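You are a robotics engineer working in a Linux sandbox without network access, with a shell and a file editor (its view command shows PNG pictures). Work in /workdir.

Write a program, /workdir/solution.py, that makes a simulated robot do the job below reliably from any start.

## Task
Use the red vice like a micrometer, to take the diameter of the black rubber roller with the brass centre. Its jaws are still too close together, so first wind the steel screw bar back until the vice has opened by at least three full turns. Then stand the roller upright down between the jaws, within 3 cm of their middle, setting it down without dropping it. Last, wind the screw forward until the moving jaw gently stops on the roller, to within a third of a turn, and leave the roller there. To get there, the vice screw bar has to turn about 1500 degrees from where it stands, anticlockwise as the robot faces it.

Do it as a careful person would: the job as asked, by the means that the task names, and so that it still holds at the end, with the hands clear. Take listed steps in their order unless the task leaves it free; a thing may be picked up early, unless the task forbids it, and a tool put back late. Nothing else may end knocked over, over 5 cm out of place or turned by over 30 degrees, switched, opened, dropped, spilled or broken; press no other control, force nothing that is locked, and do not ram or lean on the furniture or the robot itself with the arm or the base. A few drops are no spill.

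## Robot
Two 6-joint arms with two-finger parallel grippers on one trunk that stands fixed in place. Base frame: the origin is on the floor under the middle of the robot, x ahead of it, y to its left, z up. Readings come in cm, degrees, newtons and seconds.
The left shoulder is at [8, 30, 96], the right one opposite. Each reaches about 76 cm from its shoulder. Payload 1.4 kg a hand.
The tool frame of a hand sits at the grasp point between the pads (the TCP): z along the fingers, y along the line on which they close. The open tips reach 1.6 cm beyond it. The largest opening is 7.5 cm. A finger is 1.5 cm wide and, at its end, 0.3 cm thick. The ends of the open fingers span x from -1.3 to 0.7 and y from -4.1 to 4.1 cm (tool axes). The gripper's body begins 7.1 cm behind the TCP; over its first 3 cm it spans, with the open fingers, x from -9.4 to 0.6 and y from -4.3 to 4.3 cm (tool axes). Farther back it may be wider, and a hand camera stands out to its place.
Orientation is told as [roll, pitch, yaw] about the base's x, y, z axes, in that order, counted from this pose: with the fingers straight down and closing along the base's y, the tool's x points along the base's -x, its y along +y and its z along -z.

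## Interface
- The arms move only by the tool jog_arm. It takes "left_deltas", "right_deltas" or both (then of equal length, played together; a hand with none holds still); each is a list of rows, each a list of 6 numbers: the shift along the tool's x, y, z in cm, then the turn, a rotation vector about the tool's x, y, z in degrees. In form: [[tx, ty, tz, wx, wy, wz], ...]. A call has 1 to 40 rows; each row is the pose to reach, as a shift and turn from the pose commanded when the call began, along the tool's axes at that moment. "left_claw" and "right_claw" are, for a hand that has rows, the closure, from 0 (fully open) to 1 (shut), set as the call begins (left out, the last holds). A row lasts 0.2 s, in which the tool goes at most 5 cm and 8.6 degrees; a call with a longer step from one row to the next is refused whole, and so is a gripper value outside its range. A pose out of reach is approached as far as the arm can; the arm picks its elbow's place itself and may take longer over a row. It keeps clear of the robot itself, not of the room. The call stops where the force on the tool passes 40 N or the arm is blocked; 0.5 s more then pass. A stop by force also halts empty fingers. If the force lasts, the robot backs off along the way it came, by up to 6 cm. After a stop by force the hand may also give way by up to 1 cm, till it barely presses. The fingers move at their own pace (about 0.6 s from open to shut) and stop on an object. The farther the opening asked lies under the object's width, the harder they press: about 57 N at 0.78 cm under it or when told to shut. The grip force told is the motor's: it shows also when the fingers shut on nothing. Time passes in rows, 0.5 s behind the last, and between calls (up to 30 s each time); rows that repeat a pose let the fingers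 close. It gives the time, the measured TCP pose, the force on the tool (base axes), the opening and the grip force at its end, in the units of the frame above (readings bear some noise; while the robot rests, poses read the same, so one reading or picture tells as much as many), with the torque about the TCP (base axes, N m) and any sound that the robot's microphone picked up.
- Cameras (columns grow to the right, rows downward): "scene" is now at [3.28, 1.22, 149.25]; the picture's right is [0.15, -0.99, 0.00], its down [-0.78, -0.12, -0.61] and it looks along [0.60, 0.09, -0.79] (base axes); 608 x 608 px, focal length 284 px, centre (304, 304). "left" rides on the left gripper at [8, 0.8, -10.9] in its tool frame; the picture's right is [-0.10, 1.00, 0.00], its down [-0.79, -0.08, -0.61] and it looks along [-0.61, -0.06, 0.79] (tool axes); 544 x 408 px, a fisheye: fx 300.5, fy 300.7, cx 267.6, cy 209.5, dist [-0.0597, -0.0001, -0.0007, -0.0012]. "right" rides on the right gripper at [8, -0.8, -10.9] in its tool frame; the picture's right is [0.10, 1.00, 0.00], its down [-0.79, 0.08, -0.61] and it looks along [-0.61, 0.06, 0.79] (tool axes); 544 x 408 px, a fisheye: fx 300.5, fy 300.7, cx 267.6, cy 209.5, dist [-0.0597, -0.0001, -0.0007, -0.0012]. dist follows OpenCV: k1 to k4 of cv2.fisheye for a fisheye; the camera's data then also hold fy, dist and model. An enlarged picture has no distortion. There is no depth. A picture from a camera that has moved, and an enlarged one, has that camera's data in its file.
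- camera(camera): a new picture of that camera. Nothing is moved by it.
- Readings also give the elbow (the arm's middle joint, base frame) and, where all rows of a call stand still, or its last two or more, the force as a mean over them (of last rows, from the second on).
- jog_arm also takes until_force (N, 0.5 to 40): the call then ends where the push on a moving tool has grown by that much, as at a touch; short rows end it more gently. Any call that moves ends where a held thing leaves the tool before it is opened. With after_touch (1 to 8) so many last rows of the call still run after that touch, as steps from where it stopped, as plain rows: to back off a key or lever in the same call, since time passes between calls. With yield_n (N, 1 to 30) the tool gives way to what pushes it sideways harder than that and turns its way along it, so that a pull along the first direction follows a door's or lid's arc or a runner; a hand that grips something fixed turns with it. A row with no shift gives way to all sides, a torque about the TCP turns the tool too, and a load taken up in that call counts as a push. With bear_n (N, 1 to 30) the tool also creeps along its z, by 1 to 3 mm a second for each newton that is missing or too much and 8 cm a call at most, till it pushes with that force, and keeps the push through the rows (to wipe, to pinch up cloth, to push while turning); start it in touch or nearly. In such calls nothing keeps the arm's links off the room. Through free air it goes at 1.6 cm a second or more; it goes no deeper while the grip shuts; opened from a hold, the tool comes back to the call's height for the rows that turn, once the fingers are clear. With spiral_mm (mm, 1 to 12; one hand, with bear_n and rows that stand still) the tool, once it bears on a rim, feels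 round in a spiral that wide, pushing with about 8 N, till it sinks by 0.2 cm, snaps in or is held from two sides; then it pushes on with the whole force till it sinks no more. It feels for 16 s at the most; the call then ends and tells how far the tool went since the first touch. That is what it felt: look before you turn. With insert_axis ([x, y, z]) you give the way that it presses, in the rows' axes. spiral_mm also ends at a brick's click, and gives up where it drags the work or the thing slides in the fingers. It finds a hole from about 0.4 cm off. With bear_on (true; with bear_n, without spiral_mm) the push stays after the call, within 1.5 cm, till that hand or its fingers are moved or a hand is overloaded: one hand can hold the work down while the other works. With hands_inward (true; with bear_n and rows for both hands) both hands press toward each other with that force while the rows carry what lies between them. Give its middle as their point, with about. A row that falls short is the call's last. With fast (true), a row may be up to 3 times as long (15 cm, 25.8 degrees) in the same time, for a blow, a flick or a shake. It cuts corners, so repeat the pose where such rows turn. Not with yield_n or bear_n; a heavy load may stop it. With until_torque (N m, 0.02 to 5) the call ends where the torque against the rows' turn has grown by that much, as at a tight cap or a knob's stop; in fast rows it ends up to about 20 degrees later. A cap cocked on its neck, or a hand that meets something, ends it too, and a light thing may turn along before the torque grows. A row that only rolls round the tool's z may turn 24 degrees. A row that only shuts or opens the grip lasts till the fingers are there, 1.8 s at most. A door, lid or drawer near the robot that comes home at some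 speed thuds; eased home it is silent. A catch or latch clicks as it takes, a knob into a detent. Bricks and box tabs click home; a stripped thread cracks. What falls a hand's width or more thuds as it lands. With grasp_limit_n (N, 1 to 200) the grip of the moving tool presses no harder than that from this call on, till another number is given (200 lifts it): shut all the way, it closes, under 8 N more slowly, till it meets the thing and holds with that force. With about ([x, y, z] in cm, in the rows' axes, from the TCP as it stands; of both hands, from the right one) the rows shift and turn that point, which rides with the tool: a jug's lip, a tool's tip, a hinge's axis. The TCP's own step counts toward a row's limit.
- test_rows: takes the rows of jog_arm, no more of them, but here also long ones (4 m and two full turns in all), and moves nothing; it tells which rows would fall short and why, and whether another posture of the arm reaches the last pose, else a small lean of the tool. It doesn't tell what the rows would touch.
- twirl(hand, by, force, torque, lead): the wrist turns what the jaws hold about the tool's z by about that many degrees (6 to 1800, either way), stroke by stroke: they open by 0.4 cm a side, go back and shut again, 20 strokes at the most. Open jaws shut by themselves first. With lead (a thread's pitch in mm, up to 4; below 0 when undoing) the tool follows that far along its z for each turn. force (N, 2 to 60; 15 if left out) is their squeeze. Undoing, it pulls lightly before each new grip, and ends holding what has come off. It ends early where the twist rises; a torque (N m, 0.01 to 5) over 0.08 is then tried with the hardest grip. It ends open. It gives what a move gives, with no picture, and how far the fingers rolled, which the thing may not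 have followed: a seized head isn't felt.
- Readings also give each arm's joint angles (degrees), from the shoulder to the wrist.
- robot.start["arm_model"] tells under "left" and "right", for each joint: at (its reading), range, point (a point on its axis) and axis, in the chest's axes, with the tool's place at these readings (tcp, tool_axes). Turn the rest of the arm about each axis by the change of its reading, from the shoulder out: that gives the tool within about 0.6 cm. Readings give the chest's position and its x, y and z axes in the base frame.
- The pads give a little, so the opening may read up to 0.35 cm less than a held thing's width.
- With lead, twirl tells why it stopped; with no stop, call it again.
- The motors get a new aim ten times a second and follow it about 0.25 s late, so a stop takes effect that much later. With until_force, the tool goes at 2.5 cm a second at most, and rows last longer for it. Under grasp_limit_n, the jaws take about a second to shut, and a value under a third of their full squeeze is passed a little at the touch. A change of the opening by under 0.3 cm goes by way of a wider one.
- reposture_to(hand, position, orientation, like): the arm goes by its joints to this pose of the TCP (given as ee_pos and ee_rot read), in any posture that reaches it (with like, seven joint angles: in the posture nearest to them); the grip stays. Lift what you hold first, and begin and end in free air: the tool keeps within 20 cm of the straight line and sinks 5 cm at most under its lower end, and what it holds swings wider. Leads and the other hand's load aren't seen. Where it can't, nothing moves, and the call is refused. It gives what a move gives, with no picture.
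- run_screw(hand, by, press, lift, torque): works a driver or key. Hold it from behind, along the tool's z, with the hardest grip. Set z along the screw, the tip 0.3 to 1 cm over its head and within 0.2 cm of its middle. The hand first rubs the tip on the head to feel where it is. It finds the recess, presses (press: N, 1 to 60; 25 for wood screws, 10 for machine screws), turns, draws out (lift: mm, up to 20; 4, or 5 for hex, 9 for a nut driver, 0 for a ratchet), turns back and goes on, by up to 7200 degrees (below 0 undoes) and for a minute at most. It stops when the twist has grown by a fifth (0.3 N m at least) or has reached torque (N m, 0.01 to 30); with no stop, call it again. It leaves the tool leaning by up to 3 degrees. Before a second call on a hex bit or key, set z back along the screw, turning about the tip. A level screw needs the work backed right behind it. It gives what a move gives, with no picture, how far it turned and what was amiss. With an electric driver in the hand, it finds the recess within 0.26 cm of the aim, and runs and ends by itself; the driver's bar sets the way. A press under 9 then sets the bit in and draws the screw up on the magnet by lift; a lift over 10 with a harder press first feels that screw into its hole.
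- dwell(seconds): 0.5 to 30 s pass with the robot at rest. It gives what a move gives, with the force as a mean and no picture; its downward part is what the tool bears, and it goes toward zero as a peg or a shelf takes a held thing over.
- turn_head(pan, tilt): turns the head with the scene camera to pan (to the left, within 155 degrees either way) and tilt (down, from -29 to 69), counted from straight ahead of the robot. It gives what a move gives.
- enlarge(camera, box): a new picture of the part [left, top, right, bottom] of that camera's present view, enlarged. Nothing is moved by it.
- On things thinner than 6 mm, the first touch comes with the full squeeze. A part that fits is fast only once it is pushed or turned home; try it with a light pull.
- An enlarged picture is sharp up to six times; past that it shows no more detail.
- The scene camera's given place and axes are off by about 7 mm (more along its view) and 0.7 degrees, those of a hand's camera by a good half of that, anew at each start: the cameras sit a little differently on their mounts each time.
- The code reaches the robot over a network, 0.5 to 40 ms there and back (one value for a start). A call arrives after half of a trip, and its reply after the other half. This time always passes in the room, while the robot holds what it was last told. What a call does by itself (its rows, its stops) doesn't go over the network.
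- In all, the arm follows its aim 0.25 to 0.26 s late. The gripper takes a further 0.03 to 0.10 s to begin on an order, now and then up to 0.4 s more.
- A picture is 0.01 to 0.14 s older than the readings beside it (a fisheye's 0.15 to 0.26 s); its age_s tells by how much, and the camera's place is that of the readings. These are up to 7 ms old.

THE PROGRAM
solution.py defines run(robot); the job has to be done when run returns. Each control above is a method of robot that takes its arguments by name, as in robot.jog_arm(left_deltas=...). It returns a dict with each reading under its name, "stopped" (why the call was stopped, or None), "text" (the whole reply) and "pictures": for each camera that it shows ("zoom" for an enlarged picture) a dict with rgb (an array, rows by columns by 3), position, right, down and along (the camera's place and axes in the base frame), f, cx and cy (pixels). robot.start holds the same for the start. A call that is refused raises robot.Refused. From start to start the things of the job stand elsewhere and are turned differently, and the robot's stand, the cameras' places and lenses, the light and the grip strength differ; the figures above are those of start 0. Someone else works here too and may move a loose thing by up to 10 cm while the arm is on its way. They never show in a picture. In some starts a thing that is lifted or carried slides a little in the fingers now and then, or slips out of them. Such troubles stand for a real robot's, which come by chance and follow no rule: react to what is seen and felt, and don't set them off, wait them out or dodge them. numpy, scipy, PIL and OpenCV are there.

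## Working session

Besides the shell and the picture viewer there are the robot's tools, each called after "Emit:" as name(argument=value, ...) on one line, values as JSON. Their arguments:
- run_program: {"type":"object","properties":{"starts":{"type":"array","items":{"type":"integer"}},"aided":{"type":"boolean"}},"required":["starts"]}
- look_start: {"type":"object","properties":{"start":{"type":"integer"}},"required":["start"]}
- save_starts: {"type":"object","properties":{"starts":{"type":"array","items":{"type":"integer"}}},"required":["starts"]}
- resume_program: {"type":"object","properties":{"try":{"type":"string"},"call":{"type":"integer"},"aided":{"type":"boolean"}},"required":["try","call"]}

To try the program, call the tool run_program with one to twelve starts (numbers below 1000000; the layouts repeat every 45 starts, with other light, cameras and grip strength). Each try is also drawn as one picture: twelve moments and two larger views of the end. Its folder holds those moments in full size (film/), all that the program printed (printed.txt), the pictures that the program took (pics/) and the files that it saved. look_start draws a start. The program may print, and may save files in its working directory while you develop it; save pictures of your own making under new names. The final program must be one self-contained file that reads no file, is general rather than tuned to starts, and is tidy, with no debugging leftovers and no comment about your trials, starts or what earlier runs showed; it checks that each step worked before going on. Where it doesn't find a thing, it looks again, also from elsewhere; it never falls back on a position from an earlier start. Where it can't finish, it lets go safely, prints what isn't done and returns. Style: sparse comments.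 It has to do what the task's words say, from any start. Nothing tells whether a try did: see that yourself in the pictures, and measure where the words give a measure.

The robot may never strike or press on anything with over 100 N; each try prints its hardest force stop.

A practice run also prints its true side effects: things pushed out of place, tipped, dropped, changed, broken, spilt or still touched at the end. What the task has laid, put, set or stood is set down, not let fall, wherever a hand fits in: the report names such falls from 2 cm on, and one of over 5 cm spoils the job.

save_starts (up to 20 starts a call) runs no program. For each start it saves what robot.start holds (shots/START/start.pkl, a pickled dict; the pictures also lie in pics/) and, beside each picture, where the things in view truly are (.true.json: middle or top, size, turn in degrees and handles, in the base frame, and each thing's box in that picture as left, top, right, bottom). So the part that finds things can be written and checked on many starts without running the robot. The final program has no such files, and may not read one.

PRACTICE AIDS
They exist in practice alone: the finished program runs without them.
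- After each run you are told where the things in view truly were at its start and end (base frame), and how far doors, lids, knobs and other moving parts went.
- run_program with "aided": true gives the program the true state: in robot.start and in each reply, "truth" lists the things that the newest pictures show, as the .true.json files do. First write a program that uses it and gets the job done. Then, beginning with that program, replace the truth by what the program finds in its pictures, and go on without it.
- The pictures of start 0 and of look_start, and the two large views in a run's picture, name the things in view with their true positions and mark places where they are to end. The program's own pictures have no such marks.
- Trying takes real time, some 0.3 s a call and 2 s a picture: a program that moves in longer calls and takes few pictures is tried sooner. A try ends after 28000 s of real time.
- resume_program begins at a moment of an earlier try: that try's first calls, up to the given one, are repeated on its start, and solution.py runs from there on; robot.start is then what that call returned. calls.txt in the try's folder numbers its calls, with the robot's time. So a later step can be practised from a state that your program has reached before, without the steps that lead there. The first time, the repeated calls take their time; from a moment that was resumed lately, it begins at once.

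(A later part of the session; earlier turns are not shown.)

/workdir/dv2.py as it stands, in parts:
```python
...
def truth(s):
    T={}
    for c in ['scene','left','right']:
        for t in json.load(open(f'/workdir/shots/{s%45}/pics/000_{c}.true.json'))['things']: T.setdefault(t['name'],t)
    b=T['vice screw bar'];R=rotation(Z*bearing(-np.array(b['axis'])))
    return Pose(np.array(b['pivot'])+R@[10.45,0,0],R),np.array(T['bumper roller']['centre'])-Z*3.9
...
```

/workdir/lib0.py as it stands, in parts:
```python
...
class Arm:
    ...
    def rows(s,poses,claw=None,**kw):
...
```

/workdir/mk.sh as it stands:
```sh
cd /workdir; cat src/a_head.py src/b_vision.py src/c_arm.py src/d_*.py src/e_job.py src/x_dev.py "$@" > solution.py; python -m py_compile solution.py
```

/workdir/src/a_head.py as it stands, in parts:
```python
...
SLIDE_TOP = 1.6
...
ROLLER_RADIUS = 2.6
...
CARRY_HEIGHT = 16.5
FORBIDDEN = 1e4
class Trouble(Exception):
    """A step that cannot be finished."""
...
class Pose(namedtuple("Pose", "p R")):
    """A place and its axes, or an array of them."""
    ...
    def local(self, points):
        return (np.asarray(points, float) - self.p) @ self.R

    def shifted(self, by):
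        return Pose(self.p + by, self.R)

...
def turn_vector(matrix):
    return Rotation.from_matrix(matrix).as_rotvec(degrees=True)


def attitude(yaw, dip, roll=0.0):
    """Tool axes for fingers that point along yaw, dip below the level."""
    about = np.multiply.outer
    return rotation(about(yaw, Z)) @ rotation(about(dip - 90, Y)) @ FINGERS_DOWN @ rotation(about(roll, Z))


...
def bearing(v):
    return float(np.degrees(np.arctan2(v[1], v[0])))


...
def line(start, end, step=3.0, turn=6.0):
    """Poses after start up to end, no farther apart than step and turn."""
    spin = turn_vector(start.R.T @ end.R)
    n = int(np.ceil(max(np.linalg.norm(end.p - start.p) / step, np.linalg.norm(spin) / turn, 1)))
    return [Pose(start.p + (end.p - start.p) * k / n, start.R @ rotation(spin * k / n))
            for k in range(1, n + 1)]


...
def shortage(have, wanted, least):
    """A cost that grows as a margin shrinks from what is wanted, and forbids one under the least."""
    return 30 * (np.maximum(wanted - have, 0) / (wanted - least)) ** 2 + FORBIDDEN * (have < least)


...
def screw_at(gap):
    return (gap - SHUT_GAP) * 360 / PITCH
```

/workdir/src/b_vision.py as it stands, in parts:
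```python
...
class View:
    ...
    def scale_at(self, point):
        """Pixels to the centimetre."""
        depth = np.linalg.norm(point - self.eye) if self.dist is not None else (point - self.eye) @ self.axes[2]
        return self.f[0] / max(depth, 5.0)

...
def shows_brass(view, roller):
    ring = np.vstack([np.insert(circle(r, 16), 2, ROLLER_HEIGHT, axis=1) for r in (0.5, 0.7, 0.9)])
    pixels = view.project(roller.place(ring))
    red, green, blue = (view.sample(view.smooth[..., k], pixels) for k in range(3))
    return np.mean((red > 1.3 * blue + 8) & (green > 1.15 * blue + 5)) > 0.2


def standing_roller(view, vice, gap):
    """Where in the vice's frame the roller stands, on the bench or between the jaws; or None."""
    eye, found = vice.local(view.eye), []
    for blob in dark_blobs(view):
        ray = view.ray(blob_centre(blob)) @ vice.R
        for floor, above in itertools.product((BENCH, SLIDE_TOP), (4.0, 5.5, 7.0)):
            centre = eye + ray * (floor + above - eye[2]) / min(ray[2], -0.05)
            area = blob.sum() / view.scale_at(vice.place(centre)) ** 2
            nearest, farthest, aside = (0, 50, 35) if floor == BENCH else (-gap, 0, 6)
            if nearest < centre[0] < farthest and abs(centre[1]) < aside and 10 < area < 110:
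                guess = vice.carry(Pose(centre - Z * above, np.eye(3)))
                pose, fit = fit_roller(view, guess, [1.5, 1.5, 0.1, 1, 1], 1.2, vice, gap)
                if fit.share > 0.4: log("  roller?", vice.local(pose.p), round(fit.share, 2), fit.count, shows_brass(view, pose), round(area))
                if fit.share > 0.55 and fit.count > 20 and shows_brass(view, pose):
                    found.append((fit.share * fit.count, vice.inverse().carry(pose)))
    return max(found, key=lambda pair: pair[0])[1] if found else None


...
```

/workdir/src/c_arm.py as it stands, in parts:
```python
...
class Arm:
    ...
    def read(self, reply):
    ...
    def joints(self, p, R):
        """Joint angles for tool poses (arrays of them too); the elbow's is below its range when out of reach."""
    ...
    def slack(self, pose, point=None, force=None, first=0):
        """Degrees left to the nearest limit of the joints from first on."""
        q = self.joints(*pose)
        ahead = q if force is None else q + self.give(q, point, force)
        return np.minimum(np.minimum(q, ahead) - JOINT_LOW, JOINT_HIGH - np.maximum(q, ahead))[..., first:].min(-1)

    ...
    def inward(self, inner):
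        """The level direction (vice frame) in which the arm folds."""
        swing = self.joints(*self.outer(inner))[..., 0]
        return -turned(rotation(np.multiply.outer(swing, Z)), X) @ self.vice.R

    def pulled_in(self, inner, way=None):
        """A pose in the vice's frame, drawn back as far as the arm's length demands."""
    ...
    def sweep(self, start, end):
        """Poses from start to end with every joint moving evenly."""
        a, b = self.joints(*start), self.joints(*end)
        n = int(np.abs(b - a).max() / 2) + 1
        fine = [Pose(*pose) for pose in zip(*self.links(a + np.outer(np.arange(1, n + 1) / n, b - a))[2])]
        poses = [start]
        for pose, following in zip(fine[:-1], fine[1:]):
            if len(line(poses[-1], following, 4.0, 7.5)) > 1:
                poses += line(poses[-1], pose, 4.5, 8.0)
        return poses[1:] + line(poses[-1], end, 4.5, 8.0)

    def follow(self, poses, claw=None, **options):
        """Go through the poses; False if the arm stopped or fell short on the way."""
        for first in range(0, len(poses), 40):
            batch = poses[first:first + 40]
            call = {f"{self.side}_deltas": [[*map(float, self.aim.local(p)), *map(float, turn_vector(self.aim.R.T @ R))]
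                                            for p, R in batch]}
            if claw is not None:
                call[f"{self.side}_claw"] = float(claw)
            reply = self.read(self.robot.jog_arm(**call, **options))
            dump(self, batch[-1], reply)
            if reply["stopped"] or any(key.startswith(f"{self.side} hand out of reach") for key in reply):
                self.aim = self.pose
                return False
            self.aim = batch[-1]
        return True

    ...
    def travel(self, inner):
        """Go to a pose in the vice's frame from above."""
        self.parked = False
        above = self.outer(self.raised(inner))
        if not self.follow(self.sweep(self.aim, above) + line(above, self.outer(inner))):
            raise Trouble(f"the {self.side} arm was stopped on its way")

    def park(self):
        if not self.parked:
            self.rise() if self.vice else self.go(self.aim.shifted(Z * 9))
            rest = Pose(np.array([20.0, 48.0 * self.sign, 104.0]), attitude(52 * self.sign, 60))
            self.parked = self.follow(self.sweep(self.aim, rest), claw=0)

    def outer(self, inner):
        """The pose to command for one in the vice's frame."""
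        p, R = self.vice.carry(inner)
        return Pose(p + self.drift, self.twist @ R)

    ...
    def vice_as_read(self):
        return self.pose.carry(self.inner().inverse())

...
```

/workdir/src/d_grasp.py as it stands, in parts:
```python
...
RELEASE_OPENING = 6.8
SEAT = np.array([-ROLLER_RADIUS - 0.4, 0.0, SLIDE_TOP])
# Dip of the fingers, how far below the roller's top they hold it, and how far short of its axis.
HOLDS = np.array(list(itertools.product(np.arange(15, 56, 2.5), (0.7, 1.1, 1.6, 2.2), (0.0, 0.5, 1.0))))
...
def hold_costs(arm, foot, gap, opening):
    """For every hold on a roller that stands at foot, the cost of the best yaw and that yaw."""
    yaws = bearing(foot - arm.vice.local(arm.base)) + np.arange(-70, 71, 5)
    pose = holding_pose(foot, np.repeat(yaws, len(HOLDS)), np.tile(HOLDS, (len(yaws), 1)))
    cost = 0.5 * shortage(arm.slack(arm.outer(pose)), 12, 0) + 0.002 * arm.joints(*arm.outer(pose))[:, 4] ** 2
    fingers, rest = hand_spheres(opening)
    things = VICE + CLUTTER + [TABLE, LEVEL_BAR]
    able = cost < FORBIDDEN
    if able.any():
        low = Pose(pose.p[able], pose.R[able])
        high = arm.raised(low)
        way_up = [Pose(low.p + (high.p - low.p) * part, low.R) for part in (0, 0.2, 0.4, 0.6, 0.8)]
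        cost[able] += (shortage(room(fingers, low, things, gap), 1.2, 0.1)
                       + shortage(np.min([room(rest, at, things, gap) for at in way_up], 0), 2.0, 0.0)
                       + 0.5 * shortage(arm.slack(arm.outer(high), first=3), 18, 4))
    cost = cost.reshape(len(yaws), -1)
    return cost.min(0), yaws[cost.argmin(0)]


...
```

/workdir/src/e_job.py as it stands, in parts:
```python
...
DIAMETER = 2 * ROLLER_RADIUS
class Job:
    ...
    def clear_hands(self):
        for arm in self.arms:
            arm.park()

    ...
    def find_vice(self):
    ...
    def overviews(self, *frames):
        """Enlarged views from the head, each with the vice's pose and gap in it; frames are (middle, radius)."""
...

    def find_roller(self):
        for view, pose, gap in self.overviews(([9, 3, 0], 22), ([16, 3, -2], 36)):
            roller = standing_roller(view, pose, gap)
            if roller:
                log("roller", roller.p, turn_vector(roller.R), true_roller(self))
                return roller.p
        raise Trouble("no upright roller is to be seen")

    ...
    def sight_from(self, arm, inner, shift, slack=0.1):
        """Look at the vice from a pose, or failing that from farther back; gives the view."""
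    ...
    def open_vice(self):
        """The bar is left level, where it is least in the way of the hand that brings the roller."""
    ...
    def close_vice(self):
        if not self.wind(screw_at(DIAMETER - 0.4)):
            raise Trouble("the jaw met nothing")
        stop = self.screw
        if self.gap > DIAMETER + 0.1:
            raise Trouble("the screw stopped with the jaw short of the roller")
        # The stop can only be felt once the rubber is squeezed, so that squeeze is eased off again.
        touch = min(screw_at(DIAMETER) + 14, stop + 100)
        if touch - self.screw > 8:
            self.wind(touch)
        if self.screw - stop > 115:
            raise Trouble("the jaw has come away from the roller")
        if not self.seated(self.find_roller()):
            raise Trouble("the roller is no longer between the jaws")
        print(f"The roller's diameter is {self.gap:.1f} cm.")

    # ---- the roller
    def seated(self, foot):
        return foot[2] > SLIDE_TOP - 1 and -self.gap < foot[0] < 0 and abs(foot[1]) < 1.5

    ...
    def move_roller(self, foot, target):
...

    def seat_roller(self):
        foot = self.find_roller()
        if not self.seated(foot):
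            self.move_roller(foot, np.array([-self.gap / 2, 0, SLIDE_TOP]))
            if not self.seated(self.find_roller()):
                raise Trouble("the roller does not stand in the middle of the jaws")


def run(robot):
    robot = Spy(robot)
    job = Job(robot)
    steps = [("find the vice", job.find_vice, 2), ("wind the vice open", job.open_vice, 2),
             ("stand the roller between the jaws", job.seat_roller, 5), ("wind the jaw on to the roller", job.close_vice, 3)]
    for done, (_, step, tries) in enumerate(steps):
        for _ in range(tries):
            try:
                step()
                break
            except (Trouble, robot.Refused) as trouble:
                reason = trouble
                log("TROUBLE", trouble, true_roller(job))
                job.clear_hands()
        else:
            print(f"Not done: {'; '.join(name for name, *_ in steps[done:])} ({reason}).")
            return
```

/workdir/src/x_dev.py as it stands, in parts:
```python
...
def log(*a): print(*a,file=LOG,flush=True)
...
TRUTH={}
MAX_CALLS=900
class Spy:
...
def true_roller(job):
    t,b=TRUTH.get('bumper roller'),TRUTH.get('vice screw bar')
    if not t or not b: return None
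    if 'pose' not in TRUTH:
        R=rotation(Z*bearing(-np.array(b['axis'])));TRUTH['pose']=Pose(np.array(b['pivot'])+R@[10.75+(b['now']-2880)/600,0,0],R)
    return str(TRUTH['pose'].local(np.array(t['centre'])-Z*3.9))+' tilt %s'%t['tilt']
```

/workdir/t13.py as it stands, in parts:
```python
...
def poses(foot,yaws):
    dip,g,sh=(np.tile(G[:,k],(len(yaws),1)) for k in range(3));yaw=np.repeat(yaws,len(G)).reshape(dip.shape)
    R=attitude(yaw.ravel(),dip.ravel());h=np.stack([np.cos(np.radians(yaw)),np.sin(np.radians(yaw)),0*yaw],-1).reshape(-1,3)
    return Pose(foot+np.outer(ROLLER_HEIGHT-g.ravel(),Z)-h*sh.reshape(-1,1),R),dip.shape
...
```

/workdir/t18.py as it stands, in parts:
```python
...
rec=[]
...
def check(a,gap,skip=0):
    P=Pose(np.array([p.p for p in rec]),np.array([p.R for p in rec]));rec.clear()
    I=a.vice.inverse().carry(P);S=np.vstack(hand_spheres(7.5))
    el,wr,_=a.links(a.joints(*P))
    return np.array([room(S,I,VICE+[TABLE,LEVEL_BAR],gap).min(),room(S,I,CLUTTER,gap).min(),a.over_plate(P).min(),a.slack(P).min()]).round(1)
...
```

View /workdir/start0/pics/000_scene.png

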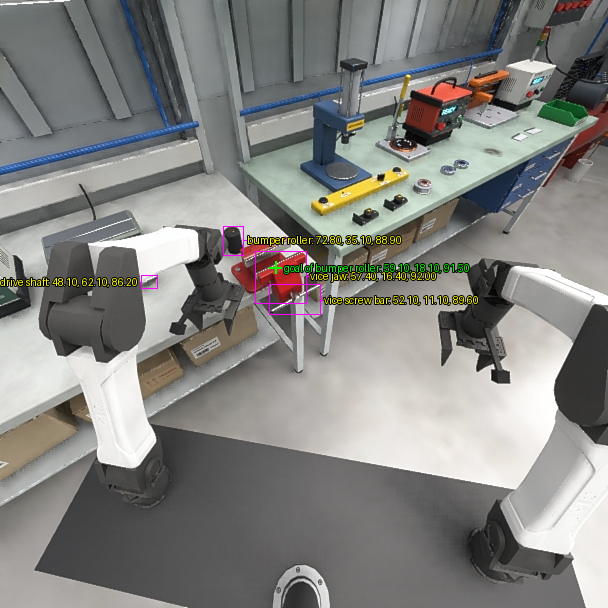

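```bash
cd /workdir; python - <<'E'
def sub(f,*pairs):
    s=open(f).read()
    for a,b in pairs:
        assert s.count(a)==1,(f,a,s.count(a))
        s=s.replace(a,b)
    open(f,'w').write(s)

sub('src/c_arm.py',
('''                poses += line(poses[-1], pose, 4.5, 8.0)
        return poses[1:] + line(poses[-1], end, 4.5, 8.0)
''','''                poses.append(pose)
        return poses[1:] + [end]
'''),
('''        for first in range(0, len(poses), 40):
            batch = poses[first:first + 40]
''','''        rows = [row for start, end in zip([self.aim, *poses], poses) for row in line(start, end, 4.5, 8.0)]
        for first in range(0, len(rows), 40):
            batch = rows[first:first + 40]
'''))

sub('src/d_grasp.py',
('''SEAT = np.array([-ROLLER_RADIUS - 0.4, 0.0, SLIDE_TOP])
''',''),
('''    cost = 0.5 * shortage(arm.slack(arm.outer(pose)), 12, 0) + 0.002 * arm.joints(*arm.outer(pose))[:, 4] ** 2
''','''    slack, sideways = arm.slack(arm.outer(pose)), arm.joints(*arm.outer(pose))[:, 4]
    cost = 0.5 * shortage(slack, 12, 0) + FORBIDDEN * (slack < -25) + 0.002 * sideways ** 2
'''))

s=open('src/e_job.py').read()
s=s[:s.index('    def seat_roller')]+'''    def seat_roller(self):
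        foot = self.find_roller()
        if not self.seated(foot):
            self.open_vice()
            self.move_roller(foot, np.array([-self.gap / 2, 0, SLIDE_TOP]))
            if not self.seated(self.find_roller()):
                raise Trouble("the roller does not stand in the middle of the jaws")


def run(robot):
    robot = Spy(robot)
    job = Job(robot)
    steps = [("find the vice", job.find_vice), ("wind the vice open", job.open_vice),
             ("stand the roller between the jaws", job.seat_roller), ("wind the jaw on to the roller", job.close_vice)]
    done, setbacks = 0, []
    while done < len(steps):
        try:
            steps[done][1]()
            done += 1
        except (Trouble, robot.Refused) as trouble:
            log("TROUBLE", trouble, true_roller(job))
            job.clear_hands()
            setbacks.append(str(trouble))
            if len(setbacks) > 7 or setbacks.count(str(trouble)) > 2:
                print(f"Not done: {'; '.join(name for name, _ in steps[done:])} ({trouble}).")
                return
            # The roller's place is checked anew before the jaw is wound on again.
            done = min(done, 2)
    print(f"The roller's diameter is {job.gap:.1f} cm.")
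'''
open('src/e_job.py','w').write(s)
sub('src/e_job.py',
('''        touch = min(screw_at(DIAMETER) + 14, stop + 100)
''','''        touch = min(screw_at(DIAMETER) + 15, stop + 106)
'''),
('stop > 115','stop > 118'),
('''        print(f"The roller's diameter is {self.gap:.1f} cm.")
''',''),
('abs(foot[1]) < 1.5','abs(foot[1]) < 2.2'),
('''    def find_roller(self):
        for view, pose, gap in self.overviews(([9, 3, 0], 22), ([16, 3, -2], 36)):
            roller = standing_roller(view, pose, gap)
            if roller:
                log("roller", roller.p, turn_vector(roller.R), true_roller(self))
                return roller.p
''','''    def hand_views(self):
        """Views over the vice from each hand in turn, with the vice's pose and gap in them."""
        for arm in sorted(self.arms, key=lambda arm: np.linalg.norm(arm.base - self.vice.p)):
            yaw = bearing(X * 15 - self.vice.local(arm.base))
            lookout = arm.pulled_in(Pose(Z * CARRY_HEIGHT, attitude(yaw, 20)))
            lookout = lookout.shifted(7 * arm.inward(lookout))
            if arm.slack(arm.outer(lookout)) > 0:
                arm.travel(lookout)
                view = self.sight_from(arm, lookout, 2.0)
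                pose = arm.vice_as_read()
                arm.park()
                yield view, pose, self.gap

    def find_roller(self):
        from_head = self.overviews(([9, 3, 0], 22), ([16, 3, -2], 36))
        if FORCE_HAND: from_head = []
        for view, pose, gap in itertools.chain(from_head, self.hand_views()):
            roller = standing_roller(view, pose, gap)
            if roller:
                log("roller", roller.p, turn_vector(roller.R), true_roller(self))
                return roller.p
'''))
sub('src/x_dev.py',('MAX_CALLS=900','MAX_CALLS=1500\nFORCE_HAND=False'))
E
cat > /tmp/hv.py <<'E'

def run(robot):
    robot=Spy(robot);job=Job(robot);job.find_vice()
    for view,pose,gap in job.hand_views():
        r=standing_roller(view,pose,gap)
        log('HAND',None if r is None else r.p,true_roller(job))
E
sh mk.sh /tmp/hv.py; cat > t23.py <<'E'
exec(open('t18.py').read().split('seen=set()')[0])
for s in range(0,45):
    vice,rol=truth(s);vice=vice.shifted(vice.R[:,0]*.3);out=[]
    for a in arms:a.vice=vice;a.park()
    rec.clear()
    for arm in arms:
        yaw = bearing(X * 15 - vice.local(arm.base))
        lookout = arm.pulled_in(Pose(Z * CARRY_HEIGHT, attitude(yaw, 20)))
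        lookout = lookout.shifted(7 * arm.inward(lookout))
        sl=arm.slack(arm.outer(lookout))
        if sl>0:
            try:
                arm.travel(lookout);arm.park();out+=[arm.side,lookout.p.round(),round(sl),check(arm,7.4)]
            except AssertionError: out+=['step'];rec.clear()
    if s in (0,4,6,10,14,24,37): print(s,*out)
E
python t23.py
```

```text
0 left [-4.  6. 16.] 65 [ 6.7  7.6 13.5 25. ] right [-12.   1.  16.] 46 [ 7.7 14.2 17.1 25. ]
4 left [-4.  6. 16.] 45 [ 5.9  7.9 10.9 25. ] right [-7. -1. 16.] 47 [ 7.7 11.4 17.2 25. ]
6 left [-6.  7. 16.] 46 [ 7.1  8.7 17.  25. ] right [-7. -1. 16.] 46 [ 5.7  9.8 11.6 25. ]
10 left [-2.  7. 16.] 61 [ 7.7  6.3 15.8 25. ] right [-7.  2. 16.] 55 [ 7.7 13.3 16.3 25. ]
14 left [-7. -1. 16.] 61 [ 7.7 11.4 15.9 25. ] right [-2. -7. 16.] 68 [ 7.   6.5 14.  25. ]
24 left [-8. 11. 16.] 47 [ 7.7  9.1 15.3 25. ] right [-7. -0. 16.] 46 [ 5.3 11.4 11.2 25. ]
37 left [-3.  6. 16.] 74 [ 7.3  7.4 14.6 25. ] right [-13.   2.  16.] 47 [ 7.7 14.6 17.  25. ]
```

Emit:
run_program(starts=[0,6,14,33], aided=true)

```text
start 0: the program ran to its end; ended at 33 s after 18 calls; force stops 0; side effects: none; picture: runs/015_start0/film.png
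truly, at the start (base frame, cm): vice screw bar middle [52.1, 11.1, 89.6], turned to 2880.0 degrees (shut 0.0, open 200.0); bumper roller middle [72.8, 35.1, 88.9], turned 150.0 degrees; vice jaw middle [57.4, 16.4, 92.0], slid to 4.8 (shut 0.0, open 8.0); drive shaft middle [48.1, 62.1, 86.2], turned -44.0 degrees; drive shaft middle [53.7, 68.0, 86.2], turned -41.0 degrees; demagnetiser hold button middle [64.6, 64.6, 89.3], slid to -0.0 (shut 0.0, open 0.4)
truly, at the end (base frame, cm): vice screw bar middle [52.1, 11.1, 89.6], turned to 2880.0 degrees (shut 0.0, open 200.0); bumper roller middle [72.8, 35.1, 88.9], turned 150.0 degrees; vice jaw middle [57.4, 16.4, 92.0], slid to 4.8 (shut 0.0, open 8.0); drive shaft middle [48.1, 62.1, 86.2], turned -44.0 degrees; drive shaft middle [53.7, 68.0, 86.2], turned -41.0 degrees
truly, parts that move: vice screw bar turns from 0 (shut) to 200 (open) degrees: 2880 at the start, 2880 to 2880 on the way, 2880 at the end; vice jaw slides from 0 (shut) to 80 (open) mm: 48 at the start, 48 to 48 on the way, 48 at the end; demagnetiser hold button slides from 0 (shut) to 4 (open) mm: -0 at the start, -0 to -0 on the way, -0 at the end; runout gauge zero button slides from 0 (shut) to 4 (open) mm: -0 at the start, -0 to -0 on the way, -0 at the end

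start 6: the program ran to its end; ended at 33 s after 18 calls; force stops 0; side effects: none; picture: runs/015_start6/film.png
truly, at the start (base frame, cm): vice screw bar middle [39.7, -24.0, 89.6], turned to 2880.0 degrees (shut 0.0, open 200.0); bumper roller middle [77.8, -20.3, 88.9], turned -161.0 degrees; vice jaw middle [47.2, -24.0, 92.0], slid to 4.8 (shut 0.0, open 8.0); belt pulley middle [61.0, 58.8, 86.3], turned -93.0 degrees; drive shaft middle [74.1, 14.9, 86.2], turned -89.0 degrees; runout gauge zero button middle [80.4, 38.7, 95.0], slid to -0.0 (shut 0.0, open 0.4)
truly, at the end (base frame, cm): vice screw bar middle [39.7, -24.0, 89.6], turned to 2880.0 degrees (shut 0.0, open 200.0); bumper roller middle [77.8, -20.3, 88.9], turned -161.0 degrees; vice jaw middle [47.2, -24.0, 92.0], slid to 4.8 (shut 0.0, open 8.0)
truly, parts that move: vice screw bar turns from 0 (shut) to 200 (open) degrees: 2880 at the start, 2880 to 2880 on the way, 2880 at the end; vice jaw slides from 0 (shut) to 80 (open) mm: 48 at the start, 48 to 48 on the way, 48 at the end; runout gauge zero button slides from 0 (shut) to 4 (open) mm: -0 at the start, -0 to -0 on the way, -0 at the end

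start 14: the program ran to its end; ended at 32 s after 18 calls; force stops 0; side effects: none; picture: runs/015_start14/film.png
truly, at the start (base frame, cm): vice screw bar middle [50.0, 0.9, 89.6], turned to 2880.0 degrees (shut 0.0, open 200.0); bumper roller middle [70.4, -16.8, 88.9], turned -138.0 degrees; vice jaw middle [55.3, -4.4, 92.0], slid to 4.8 (shut 0.0, open 8.0); bushed bracket middle [31.3, -45.0, 86.7], turned -131.0 degrees; pressed-in bush middle [31.1, -45.3, 87.7], slid to 0.0 (shut 0.0, open 1.0); air press left button middle [48.2, -48.2, 88.6], slid to -0.0 (shut 0.0, open 0.4); bushed bracket middle [20.0, -56.3, 86.7], turned -129.0 degrees; pressed-in bush middle [19.8, -56.6, 87.7], slid to 0.0 (shut 0.0, open 1.0); air press pressure dial middle [26.9, -67.9, 89.1], turned to 0.0 degrees (shut 0.0, open 120.0)
truly, at the end (base frame, cm): vice screw bar middle [50.0, 0.9, 89.6], turned to 2880.0 degrees (shut 0.0, open 200.0); bumper roller middle [70.4, -16.8, 88.9], turned -138.0 degrees; vice jaw middle [55.3, -4.4, 92.0], slid to 4.8 (shut 0.0, open 8.0); pressed-in bush middle [19.8, -56.6, 87.7], slid to 0.0 (shut 0.0, open 1.0); pressed-in bush middle [31.1, -45.3, 87.7], slid to 0.0 (shut 0.0, open 1.0); bushed bracket middle [20.0, -56.3, 86.7], turned -129.0 degrees; bushed bracket middle [31.3, -45.0, 86.7], turned -131.0 degrees; air press pressure dial middle [26.9, -67.9, 89.1], turned to 0.0 degrees (shut 0.0, open 120.0); pressed-in bearing middle [9.2, -68.6, 87.6], slid to 0.0 (shut 0.0, open 0.8); idler pulley middle [9.2, -68.6, 86.3], turned -135.0 degrees; air press left button middle [48.2, -48.2, 88.6], slid to -0.0 (shut 0.0, open 0.4); air press right button middle [19.9, -76.5, 88.6], slid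 to -0.0 (shut 0.0, open 0.4); air press ram middle [43.1, -71.4, 106.9], slid to -0.0 (shut 0.0, open 8.7)
truly, parts that move: vice screw bar turns from 0 (shut) to 200 (open) degrees: 2880 at the start, 2880 to 2880 on the way, 2880 at the end; vice jaw slides from 0 (shut) to 80 (open) mm: 48 at the start, 48 to 48 on the way, 48 at the end; pressed-in bush slides from 0 (shut) to 10 (open) mm: 0 at the start, 0 to 0 on the way, 0 at the end; air press left button slides from 0 (shut) to 4 (open) mm: -0 at the start, -0 to -0 on the way, -0 at the end; air press pressure dial turns from 0 (shut) to 120 (open) degrees: 0 at the start, 0 to 0 on the way, 0 at the end; air press ram slides from 0 (shut) to 87 (open) mm: -0 at the start, -0 to -0 on the way, -0 at the end; pressed-in bearing slides from 0 (shut) to 8 (open) mm: 0 at the start, 0 to 0 on the way, 0 at the end; air press right button slides from 0 (shut) to 4 (open) mm: -0 at the start, -0 to -0 on the way, -0 at the end

start 33: the program ran to its end; ended at 32 s after 18 calls; force stops 0; side effects: none; picture: runs/015_start33/film.png
truly, at the start (base frame, cm): vice screw bar middle [48.6, 0.5, 89.6], turned to 2880.0 degrees (shut 0.0, open 200.0); bumper roller middle [75.2, 31.7, 88.9], turned -130.0 degrees; vice jaw middle [53.9, 5.8, 92.0], slid to 4.8 (shut 0.0, open 8.0); drive shaft middle [42.1, 49.0, 86.2], turned -44.0 degrees; drive shaft middle [47.7, 54.9, 86.2], turned -41.0 degrees; demagnetiser hold button middle [61.1, 54.0, 89.3], slid to -0.0 (shut 0.0, open 0.4); runout gauge zero button middle [33.0, 73.6, 95.0], slid to -0.0 (shut 0.0, open 0.4)
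truly, at the end (base frame, cm): vice screw bar middle [48.6, 0.5, 89.6], turned to 2880.0 degrees (shut 0.0, open 200.0); bumper roller middle [75.2, 31.7, 88.9], turned -130.0 degrees; vice jaw middle [53.9, 5.8, 92.0], slid to 4.8 (shut 0.0, open 8.0); drive shaft middle [42.1, 49.0, 86.2], turned -44.0 degrees; drive shaft middle [47.7, 54.9, 86.2], turned -41.0 degrees; demagnetiser hold button middle [61.1, 54.0, 89.3], slid to -0.0 (shut 0.0, open 0.4)
truly, parts that move: vice screw bar turns from 0 (shut) to 200 (open) degrees: 2880 at the start, 2880 to 2880 on the way, 2880 at the end; vice jaw slides from 0 (shut) to 80 (open) mm: 48 at the start, 48 to 48 on the way, 48 at the end; demagnetiser hold button slides from 0 (shut) to 4 (open) mm: -0 at the start, -0 to -0 on the way, -0 at the end; runout gauge zero button slides from 0 (shut) to 4 (open) mm: -0 at the start, -0 to -0 on the way, -0 at the end; runout gauge power switch turns from 0 (shut) to 90 (open) degrees: 90 at the start, 90 to 90 on the way, 90 at the end
```

```bash
cd /workdir; grep -h "HAND\|sight\|roller?" runs/015_*/log.txt | cut -c1-150; cat sheet.py; ls runs/015_start0/pics
```

```text
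sight True 0.9 136 gap 4.97 5.0 [1.7  0.11 0.19] [-0.29 -1.36  1.77] [0.12 0.13 0.05 0.08]
  roller? [19.2   2.36 -4.69] 1.0 37 True 22
  roller? [18.83  2.52 -4.63] 1.0 35 True 17
  roller? [13.75  4.41 -4.61] 0.5 12 False 13
HAND [19.2   2.36 -4.69] [19.3   2.33 -4.6 ] tilt 0
sight True 0.84 123 gap 4.99 5.0 [2.12 0.34 0.27] [-0.92 -1.61  2.73] [0.15 0.04 0.03 0.1 ]
  roller? [31.25 26.88 -4.55] 0.45 30 True 20
HAND None [19.3   2.33 -4.6 ] tilt 0
sight True 0.78 136 gap 4.94 5.0 [-1.42 -1.89  1.95] [ 2.86 -2.84 -0.19] [0.08 0.12 0.04 0.07]
HAND None [14.64  1.91 -4.6 ] tilt 0
sight True 0.96 109 gap 5.0 5.0 [-0.83 -2.1   0.05] [ 1.6   0.25 -0.44] [0.13 0.05 0.04 0.1 ]
HAND None [14.64  1.91 -4.6 ] tilt 0
sight True 0.84 81 gap 5.0 5.0 [ 1.27 -0.64 -0.85] [-0.66  3.27 -1.7 ] [0.12 0.33 0.09 0.09]
  roller? [27.84  3.35 -4.67] 1.0 31 False 17
  roller? [27.16  3.57 -4.58] 0.74 23 False 13
HAND None [28.57  3.25 -4.6 ] tilt 0
sight True 0.89 103 gap 5.01 5.0 [ 0.01 -0.58  0.92] [ 3.89  2.25 -1.93] [0.14 0.07 0.03 0.1 ]
HAND None [28.57  3.25 -4.6 ] tilt 0
sight True 0.91 91 gap 4.99 5.0 [ 0.72 -0.87 -0.67] [1.28 2.49 0.51] [0.37 0.23 0.13 0.1 ]
HAND None [25.75  3.7  -4.6 ] tilt 0
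sight True 0.95 151 gap 4.99 5.0 [-0.23 -0.74  1.19] [-2.76 -1.2  -0.52] [0.12 0.09 0.03 0.08]
  roller? [25.31  3.73 -4.66] 1.0 66 False 35
  roller? [25.08  3.81 -4.61] 1.0 66 False 27
HAND None [25.75  3.7  -4.6 ] tilt 0
import sys
from PIL import Image, ImageDraw
out=sys.argv[1];cols=int(sys.argv[2]);sc=float(sys.argv[3]);fs=sys.argv[4:]
ims=[Image.open(f).convert('RGB') for f in fs]
w=int(max(i.width for i in ims)*sc);h=int(max(i.height for i in ims)*sc)
W=Image.new('RGB',(cols*w,-(-len(ims)//cols)*h))
for k,i in enumerate(ims):
    i=i.resize((int(i.width*sc),int(i.height*sc)),Image.LANCZOS);ImageDraw.Draw(i).text((3,3),fs[k].replace('runs/','').replace('pics/',''),fill=(255,255,0))
    W.paste(i,(k%cols*w,k//cols*h))
W.save(out)
000_left.json
000_left.png
000_right.json
000_right.png
000_scene.json
000_scene.png
006_scene.json
006_scene.png
007_zoom.json
007_zoom.png
012_left.json
012_left.png
019_right.json
019_right.png
```

```bash
cd /workdir; python sheet.py v/a.png 4 0.8 runs/015_*/pics/01[29]_*.png
```

```text
(no output)
```

View /workdir/v/a.png

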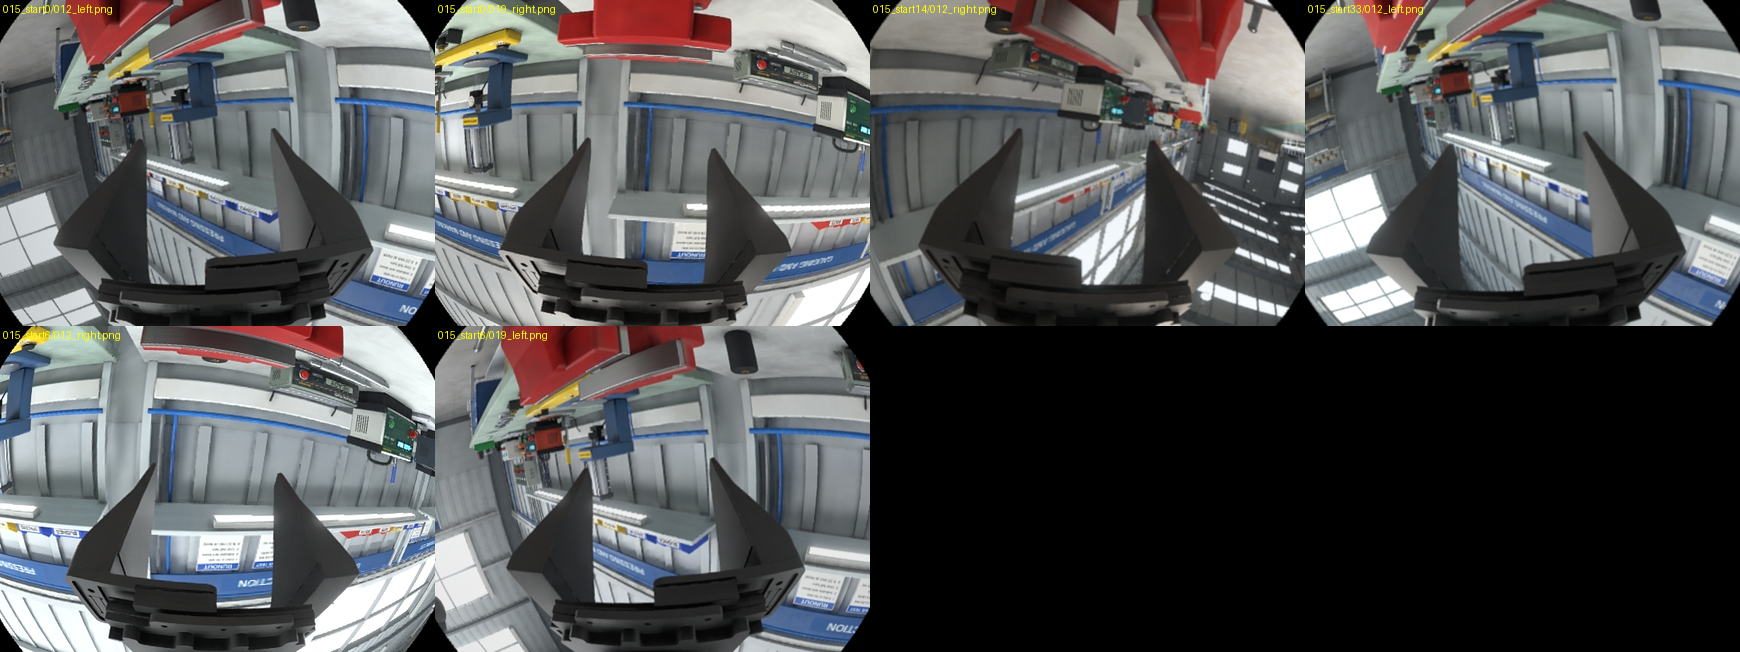

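```bash
cd /workdir; sed -i 's/Pose(Z \* CARRY_HEIGHT, attitude(yaw, 20))/Pose(Z * (CARRY_HEIGHT + 3), attitude(yaw, 70))/; s/lookout = lookout.shifted(7 \* arm.inward(lookout))\n            if/XX/' src/e_job.py; sed -i 's/Pose(Z \* CARRY_HEIGHT, attitude(yaw, 20))/Pose(Z * (CARRY_HEIGHT + 3), attitude(yaw, 70))/' t23.py; python t23.py; sh mk.sh /tmp/hv.py; grep -n "attitude(yaw, 70)" solution.py
```

```text
0 left [-11.  16.  20.] 2 [10.2  8.3 18.8  2.4]
4 left [-6.  9. 20.] 4 [ 9.8  8.3 18.8  4.5]
6 right [-12.  -2.  20.] 5 [ 9.  13.3 18.8  5. ]
10
14 right [ -7. -18.  20.] 0 [10.2  8.3 18.8  0.3]
24 right [-12.  -0.  20.] 5 [ 9.1 14.8 18.8  5. ]
37
999:            lookout = arm.pulled_in(Pose(Z * (CARRY_HEIGHT + 3), attitude(yaw, 70)))
```

```bash
cd /workdir; sed -i 's/Pose(Z \* (CARRY_HEIGHT + 3), attitude(yaw, 70))/Pose(Z * (CARRY_HEIGHT + 8), attitude(yaw, 50))/' src/e_job.py t23.py; python t23.py; sh mk.sh /tmp/hv.py
```

```text
0 left [-9. 14. 24.] 19 [13.7  8.3 18.8 19.3]
4 left [-4.  6. 24.] 20 [11.9  8.3 18.8 19.5]
6 right [-7. -1. 24.] 20 [10.2 14.6 18.8 20.2]
10 left [-6. 18. 24.] 11 [15.2  8.3 18.8 10.5]
14 left [-19.  -3.  24.] 11 [15.1 18.8 18.8 11.4] right [ -6. -17.  24.] 19 [14.1  8.3 18.8 19.1]
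24 right [-7. -0. 24.] 20 [ 9.9 15.2 18.8 20.4]
37 left [-10.  16.  24.] 18 [14.3  8.3 18.8 18.5]
```

Emit:
run_program(starts=[10,6,33], aided=true)

```text
start 10: the program ran to its end; ended at 30 s after 18 calls; force stops 0; side effects: none; picture: runs/016_start10/film.png
truly, at the start (base frame, cm): vice screw bar middle [55.6, -6.6, 89.6], turned to 2880.0 degrees (shut 0.0, open 200.0); bumper roller middle [70.2, 17.5, 88.9], turned -154.0 degrees; vice jaw middle [60.9, -1.3, 92.0], slid to 4.8 (shut 0.0, open 8.0); drive shaft middle [46.7, 34.1, 86.2], turned -44.0 degrees; drive shaft middle [52.3, 40.0, 86.2], turned -41.0 degrees; demagnetiser hold button middle [68.2, 47.0, 89.3], slid to -0.0 (shut 0.0, open 0.4)
truly, at the end (base frame, cm): vice screw bar middle [55.6, -6.6, 89.6], turned to 2880.0 degrees (shut 0.0, open 200.0); bumper roller middle [70.2, 17.5, 88.9], turned -154.0 degrees; vice jaw middle [60.9, -1.3, 92.0], slid to 4.8 (shut 0.0, open 8.0); belt pulley middle [12.2, 67.1, 86.3], turned -48.0 degrees; runout gauge zero button middle [40.1, 66.5, 95.0], slid to -0.0 (shut 0.0, open 0.4); drive shaft middle [46.7, 34.1, 86.2], turned -44.0 degrees; drive shaft middle [52.3, 40.0, 86.2], turned -41.0 degrees
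truly, parts that move: vice screw bar turns from 0 (shut) to 200 (open) degrees: 2880 at the start, 2880 to 2880 on the way, 2880 at the end; vice jaw slides from 0 (shut) to 80 (open) mm: 48 at the start, 48 to 48 on the way, 48 at the end; demagnetiser hold button slides from 0 (shut) to 4 (open) mm: -0 at the start, -0 to -0 on the way, -0 at the end; runout gauge power switch turns from 0 (shut) to 90 (open) degrees: 90 at the start, 90 to 90 on the way, 90 at the end; runout gauge zero button slides from 0 (shut) to 4 (open) mm: -0 at the start, -0 to -0 on the way, -0 at the end

start 6: the program ran to its end; ended at 17 s after 12 calls; force stops 0; side effects: none; picture: runs/016_start6/film.png
truly, at the start (base frame, cm): vice screw bar middle [39.7, -24.0, 89.6], turned to 2880.0 degrees (shut 0.0, open 200.0); bumper roller middle [77.8, -20.3, 88.9], turned -161.0 degrees; vice jaw middle [47.2, -24.0, 92.0], slid to 4.8 (shut 0.0, open 8.0); belt pulley middle [61.0, 58.8, 86.3], turned -93.0 degrees; drive shaft middle [74.1, 14.9, 86.2], turned -89.0 degrees; runout gauge zero button middle [80.4, 38.7, 95.0], slid to -0.0 (shut 0.0, open 0.4)
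truly, at the end (base frame, cm): vice screw bar middle [39.7, -24.0, 89.6], turned to 2880.0 degrees (shut 0.0, open 200.0); bumper roller middle [77.8, -20.3, 88.9], turned -161.0 degrees; vice jaw middle [47.2, -24.0, 92.0], slid to 4.8 (shut 0.0, open 8.0)
truly, parts that move: vice screw bar turns from 0 (shut) to 200 (open) degrees: 2880 at the start, 2880 to 2880 on the way, 2880 at the end; vice jaw slides from 0 (shut) to 80 (open) mm: 48 at the start, 48 to 48 on the way, 48 at the end; runout gauge zero button slides from 0 (shut) to 4 (open) mm: -0 at the start, -0 to -0 on the way, -0 at the end

start 33: the program ran to its end; ended at 29 s after 18 calls; force stops 0; side effects: none; picture: runs/016_start33/film.png
truly, at the start (base frame, cm): vice screw bar middle [48.6, 0.5, 89.6], turned to 2880.0 degrees (shut 0.0, open 200.0); bumper roller middle [75.2, 31.7, 88.9], turned -130.0 degrees; vice jaw middle [53.9, 5.8, 92.0], slid to 4.8 (shut 0.0, open 8.0); drive shaft middle [42.1, 49.0, 86.2], turned -44.0 degrees; drive shaft middle [47.7, 54.9, 86.2], turned -41.0 degrees; demagnetiser hold button middle [61.1, 54.0, 89.3], slid to -0.0 (shut 0.0, open 0.4); runout gauge zero button middle [33.0, 73.6, 95.0], slid to -0.0 (shut 0.0, open 0.4)
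truly, at the end (base frame, cm): vice screw bar middle [48.6, 0.5, 89.6], turned to 2880.0 degrees (shut 0.0, open 200.0); bumper roller middle [75.2, 31.7, 88.9], turned -130.0 degrees; vice jaw middle [53.9, 5.8, 92.0], slid to 4.8 (shut 0.0, open 8.0); drive shaft middle [42.1, 49.0, 86.2], turned -44.0 degrees; drive shaft middle [47.7, 54.9, 86.2], turned -41.0 degrees
truly, parts that move: vice screw bar turns from 0 (shut) to 200 (open) degrees: 2880 at the start, 2880 to 2880 on the way, 2880 at the end; vice jaw slides from 0 (shut) to 80 (open) mm: 48 at the start, 48 to 48 on the way, 48 at the end; demagnetiser hold button slides from 0 (shut) to 4 (open) mm: -0 at the start, -0 to -0 on the way, -0 at the end; runout gauge zero button slides from 0 (shut) to 4 (open) mm: -0 at the start, -0 to -0 on the way, -0 at the end; runout gauge power switch turns from 0 (shut) to 90 (open) degrees: 90 at the start, 90 to 90 on the way, 90 at the end
```

```bash
cd /workdir; grep -h "HAND\|sight\|roller?" runs/016_*/log.txt | cut -c1-150; python sheet.py v/a.png 3 0.8 runs/016_*/pics/01[29]_*.png
```

```text
sight True 0.94 272 gap 5.02 5.0 [ 0.11 -0.38  0.96] [ 0.01  0.3  -1.29] [0.07 0.12 0.11 0.06]
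  roller? [14.87  6.78 -4.64] 1.0 65 True 40
  roller? [14.85  6.8  -4.63] 1.0 65 True 35
HAND [14.87  6.78 -4.64] [14.92  6.72 -4.6 ] tilt 0
sight True 0.88 197 gap 4.99 5.0 [-0.09 -0.09  0.86] [-0.64  0.02  1.67] [0.19 0.07 0.12 0.08]
  roller? [14.72  6.61 -4.62] 1.0 43 True 26
  roller? [14.61  6.61 -4.6 ] 1.0 43 True 23
  roller? [11.25  6.56 -4.59] 0.47 18 False 21
HAND [14.72  6.61 -4.62] [14.92  6.72 -4.6 ] tilt 0
sight True 0.89 217 gap 5.03 5.0 [ 0.67 -0.4  -0.42] [-1.2   3.96 -0.78] [0.08 0.13 0.13 0.06]
  roller? [28.34  3.22 -4.63] 1.0 66 True 37
  roller? [28.28  3.26 -4.61] 1.0 66 True 33
HAND [28.34  3.22 -4.63] [28.57  3.25 -4.6 ] tilt 0
sight True 0.81 169 gap 5.02 5.0 [-0.17 -0.74  0.7 ] [ 3.03  1.96 -3.75] [0.16 0.05 0.11 0.09]
  roller? [28.29  3.2  -4.62] 1.0 66 False 38
  roller? [28.13  3.2  -4.59] 1.0 66 False 34
HAND None [28.57  3.25 -4.6 ] tilt 0
sight True 0.95 124 gap 5.0 5.0 [ 0.64 -0.4  -0.56] [-1.14  1.89 -1.88] [0.17 0.07 0.17 0.08]
  roller? [25.56  3.6  -4.62] 1.0 66 False 38
  roller? [25.51  3.6  -4.61] 1.0 66 False 34
HAND None [25.75  3.7  -4.6 ] tilt 0
```

View /workdir/v/a.png

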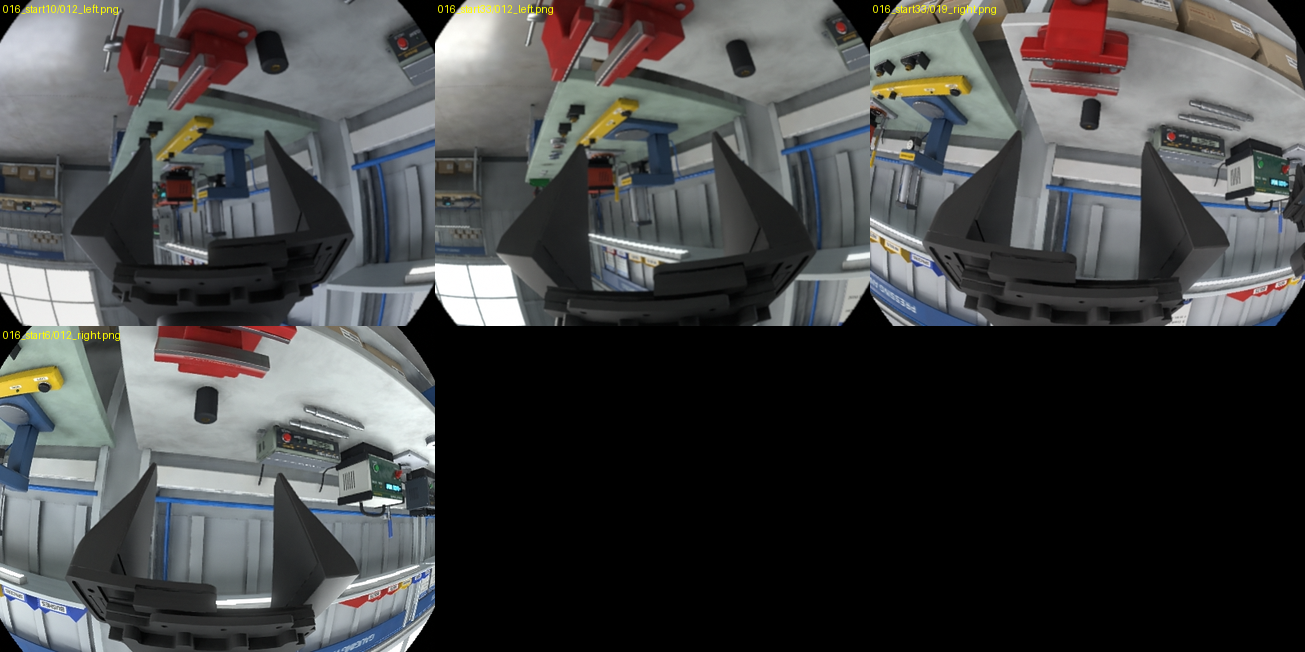

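```bash
cd /workdir; python - <<'E'
def sub(f,*pairs):
    s=open(f).read()
    for a,b in pairs:
        assert s.count(a)==1,(f,a,s.count(a))
        s=s.replace(a,b)
    open(f,'w').write(s)
sub('src/b_vision.py',
('''                if fit.share > 0.55 and fit.count > 20 and shows_brass(view, pose):
''','''                too_far_for_brass = view.scale_at(pose.p) < 8 and fit.share > 0.9
                if fit.share > 0.55 and fit.count > 20 and (too_far_for_brass or shows_brass(view, pose)):
'''))
sub('src/e_job.py',('        if FORCE_HAND: from_head = []\n',''))
sub('src/x_dev.py',('\nFORCE_HAND=False',''))
E
cp /dev/null /tmp/none.py; sh mk.sh; cat > summ.py <<'E'
import sys,glob,re
for d in sorted(glob.glob(f'runs/{sys.argv[1]}_*'),key=lambda d:int(d.split('start')[1])):
    L=open(d+'/log.txt').read().splitlines()
    g=lambda k:[l for l in L if l.startswith(k)]
    rs=[(l.split()[2],l.split()[-1]) for l in g('read_screw')]
    print(d[5:],'L%d'%(int(d.split('start')[1])%45),'notes',len(g('NOTE')),'stops',len(g('STOPPED')),'badsight',len(g('sight False')),rs)
    print('     rollers',[re.sub(' +',' ',l[l.rindex('['):]) for l in g('roller ')],'inhand',[re.sub(' +',' ',l[8:l.index(']',l.index(']')+1)+7]) for l in g('in hand') if max(abs(float(x)) for x in l[9:l.index(']')].split())>.35 or float(l[l.index(']',l.index(']')+1)+1:].split()[0])<.75])
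    for l in g('TROUBLE'): print('    ',l)
    p=open(d+'/printed.txt').read().strip()
    if 'Not' in p or 'Error' in p: print('    ',p[-300:])
E
python summ.py 014 | head -8
```

```text
014_start49 L4 notes 0 stops 0 badsight 0 [('4327', '4326.9'), ('2908', '2907.8'), ('3005', '3005.2')]
     rollers ['[18.16 2.76 -4.6 ] tilt 0', '[-4.11 0.14 1.6 ] tilt 0', '[-2.84 0.14 1.6 ] tilt 0'] inhand []
014_start51 L6 notes 0 stops 0 badsight 0 [('4321', '4321.6'), ('2908', '2907.8'), ('3005', '3005.1')]
     rollers ['[25.75 3.7 -4.6 ] tilt 0', '[-3.65 -0.1 1.6 ] tilt 0', '[-2.85 0. 1.6 ] tilt 0'] inhand ['[ 0.8 -0.18 0.12] [-0.76 -6.08 0. ] 0.86 ']
014_start53 L8 notes 0 stops 0 badsight 1 [('4323', '4322.5'), ('2909', '2908.9'), ('3008', '3007.5')]
     rollers ['[23.4 7.85 -4.6 ] tilt 0', '[-3.89 0.35 1.6 ] tilt 0', '[-2.83 0.28 1.6 ] tilt 0'] inhand []
014_start55 L10 notes 0 stops 0 badsight 0 [('4323', '4323.6'), ('2908', '2907.3'), ('3007', '3006.3')]
     rollers ['[14.92 6.72 -4.6 ] tilt 0', '[-3.75 0.07 1.6 ] tilt 0', '[-2.83 0.14 1.6 ] tilt 0'] inhand []
```

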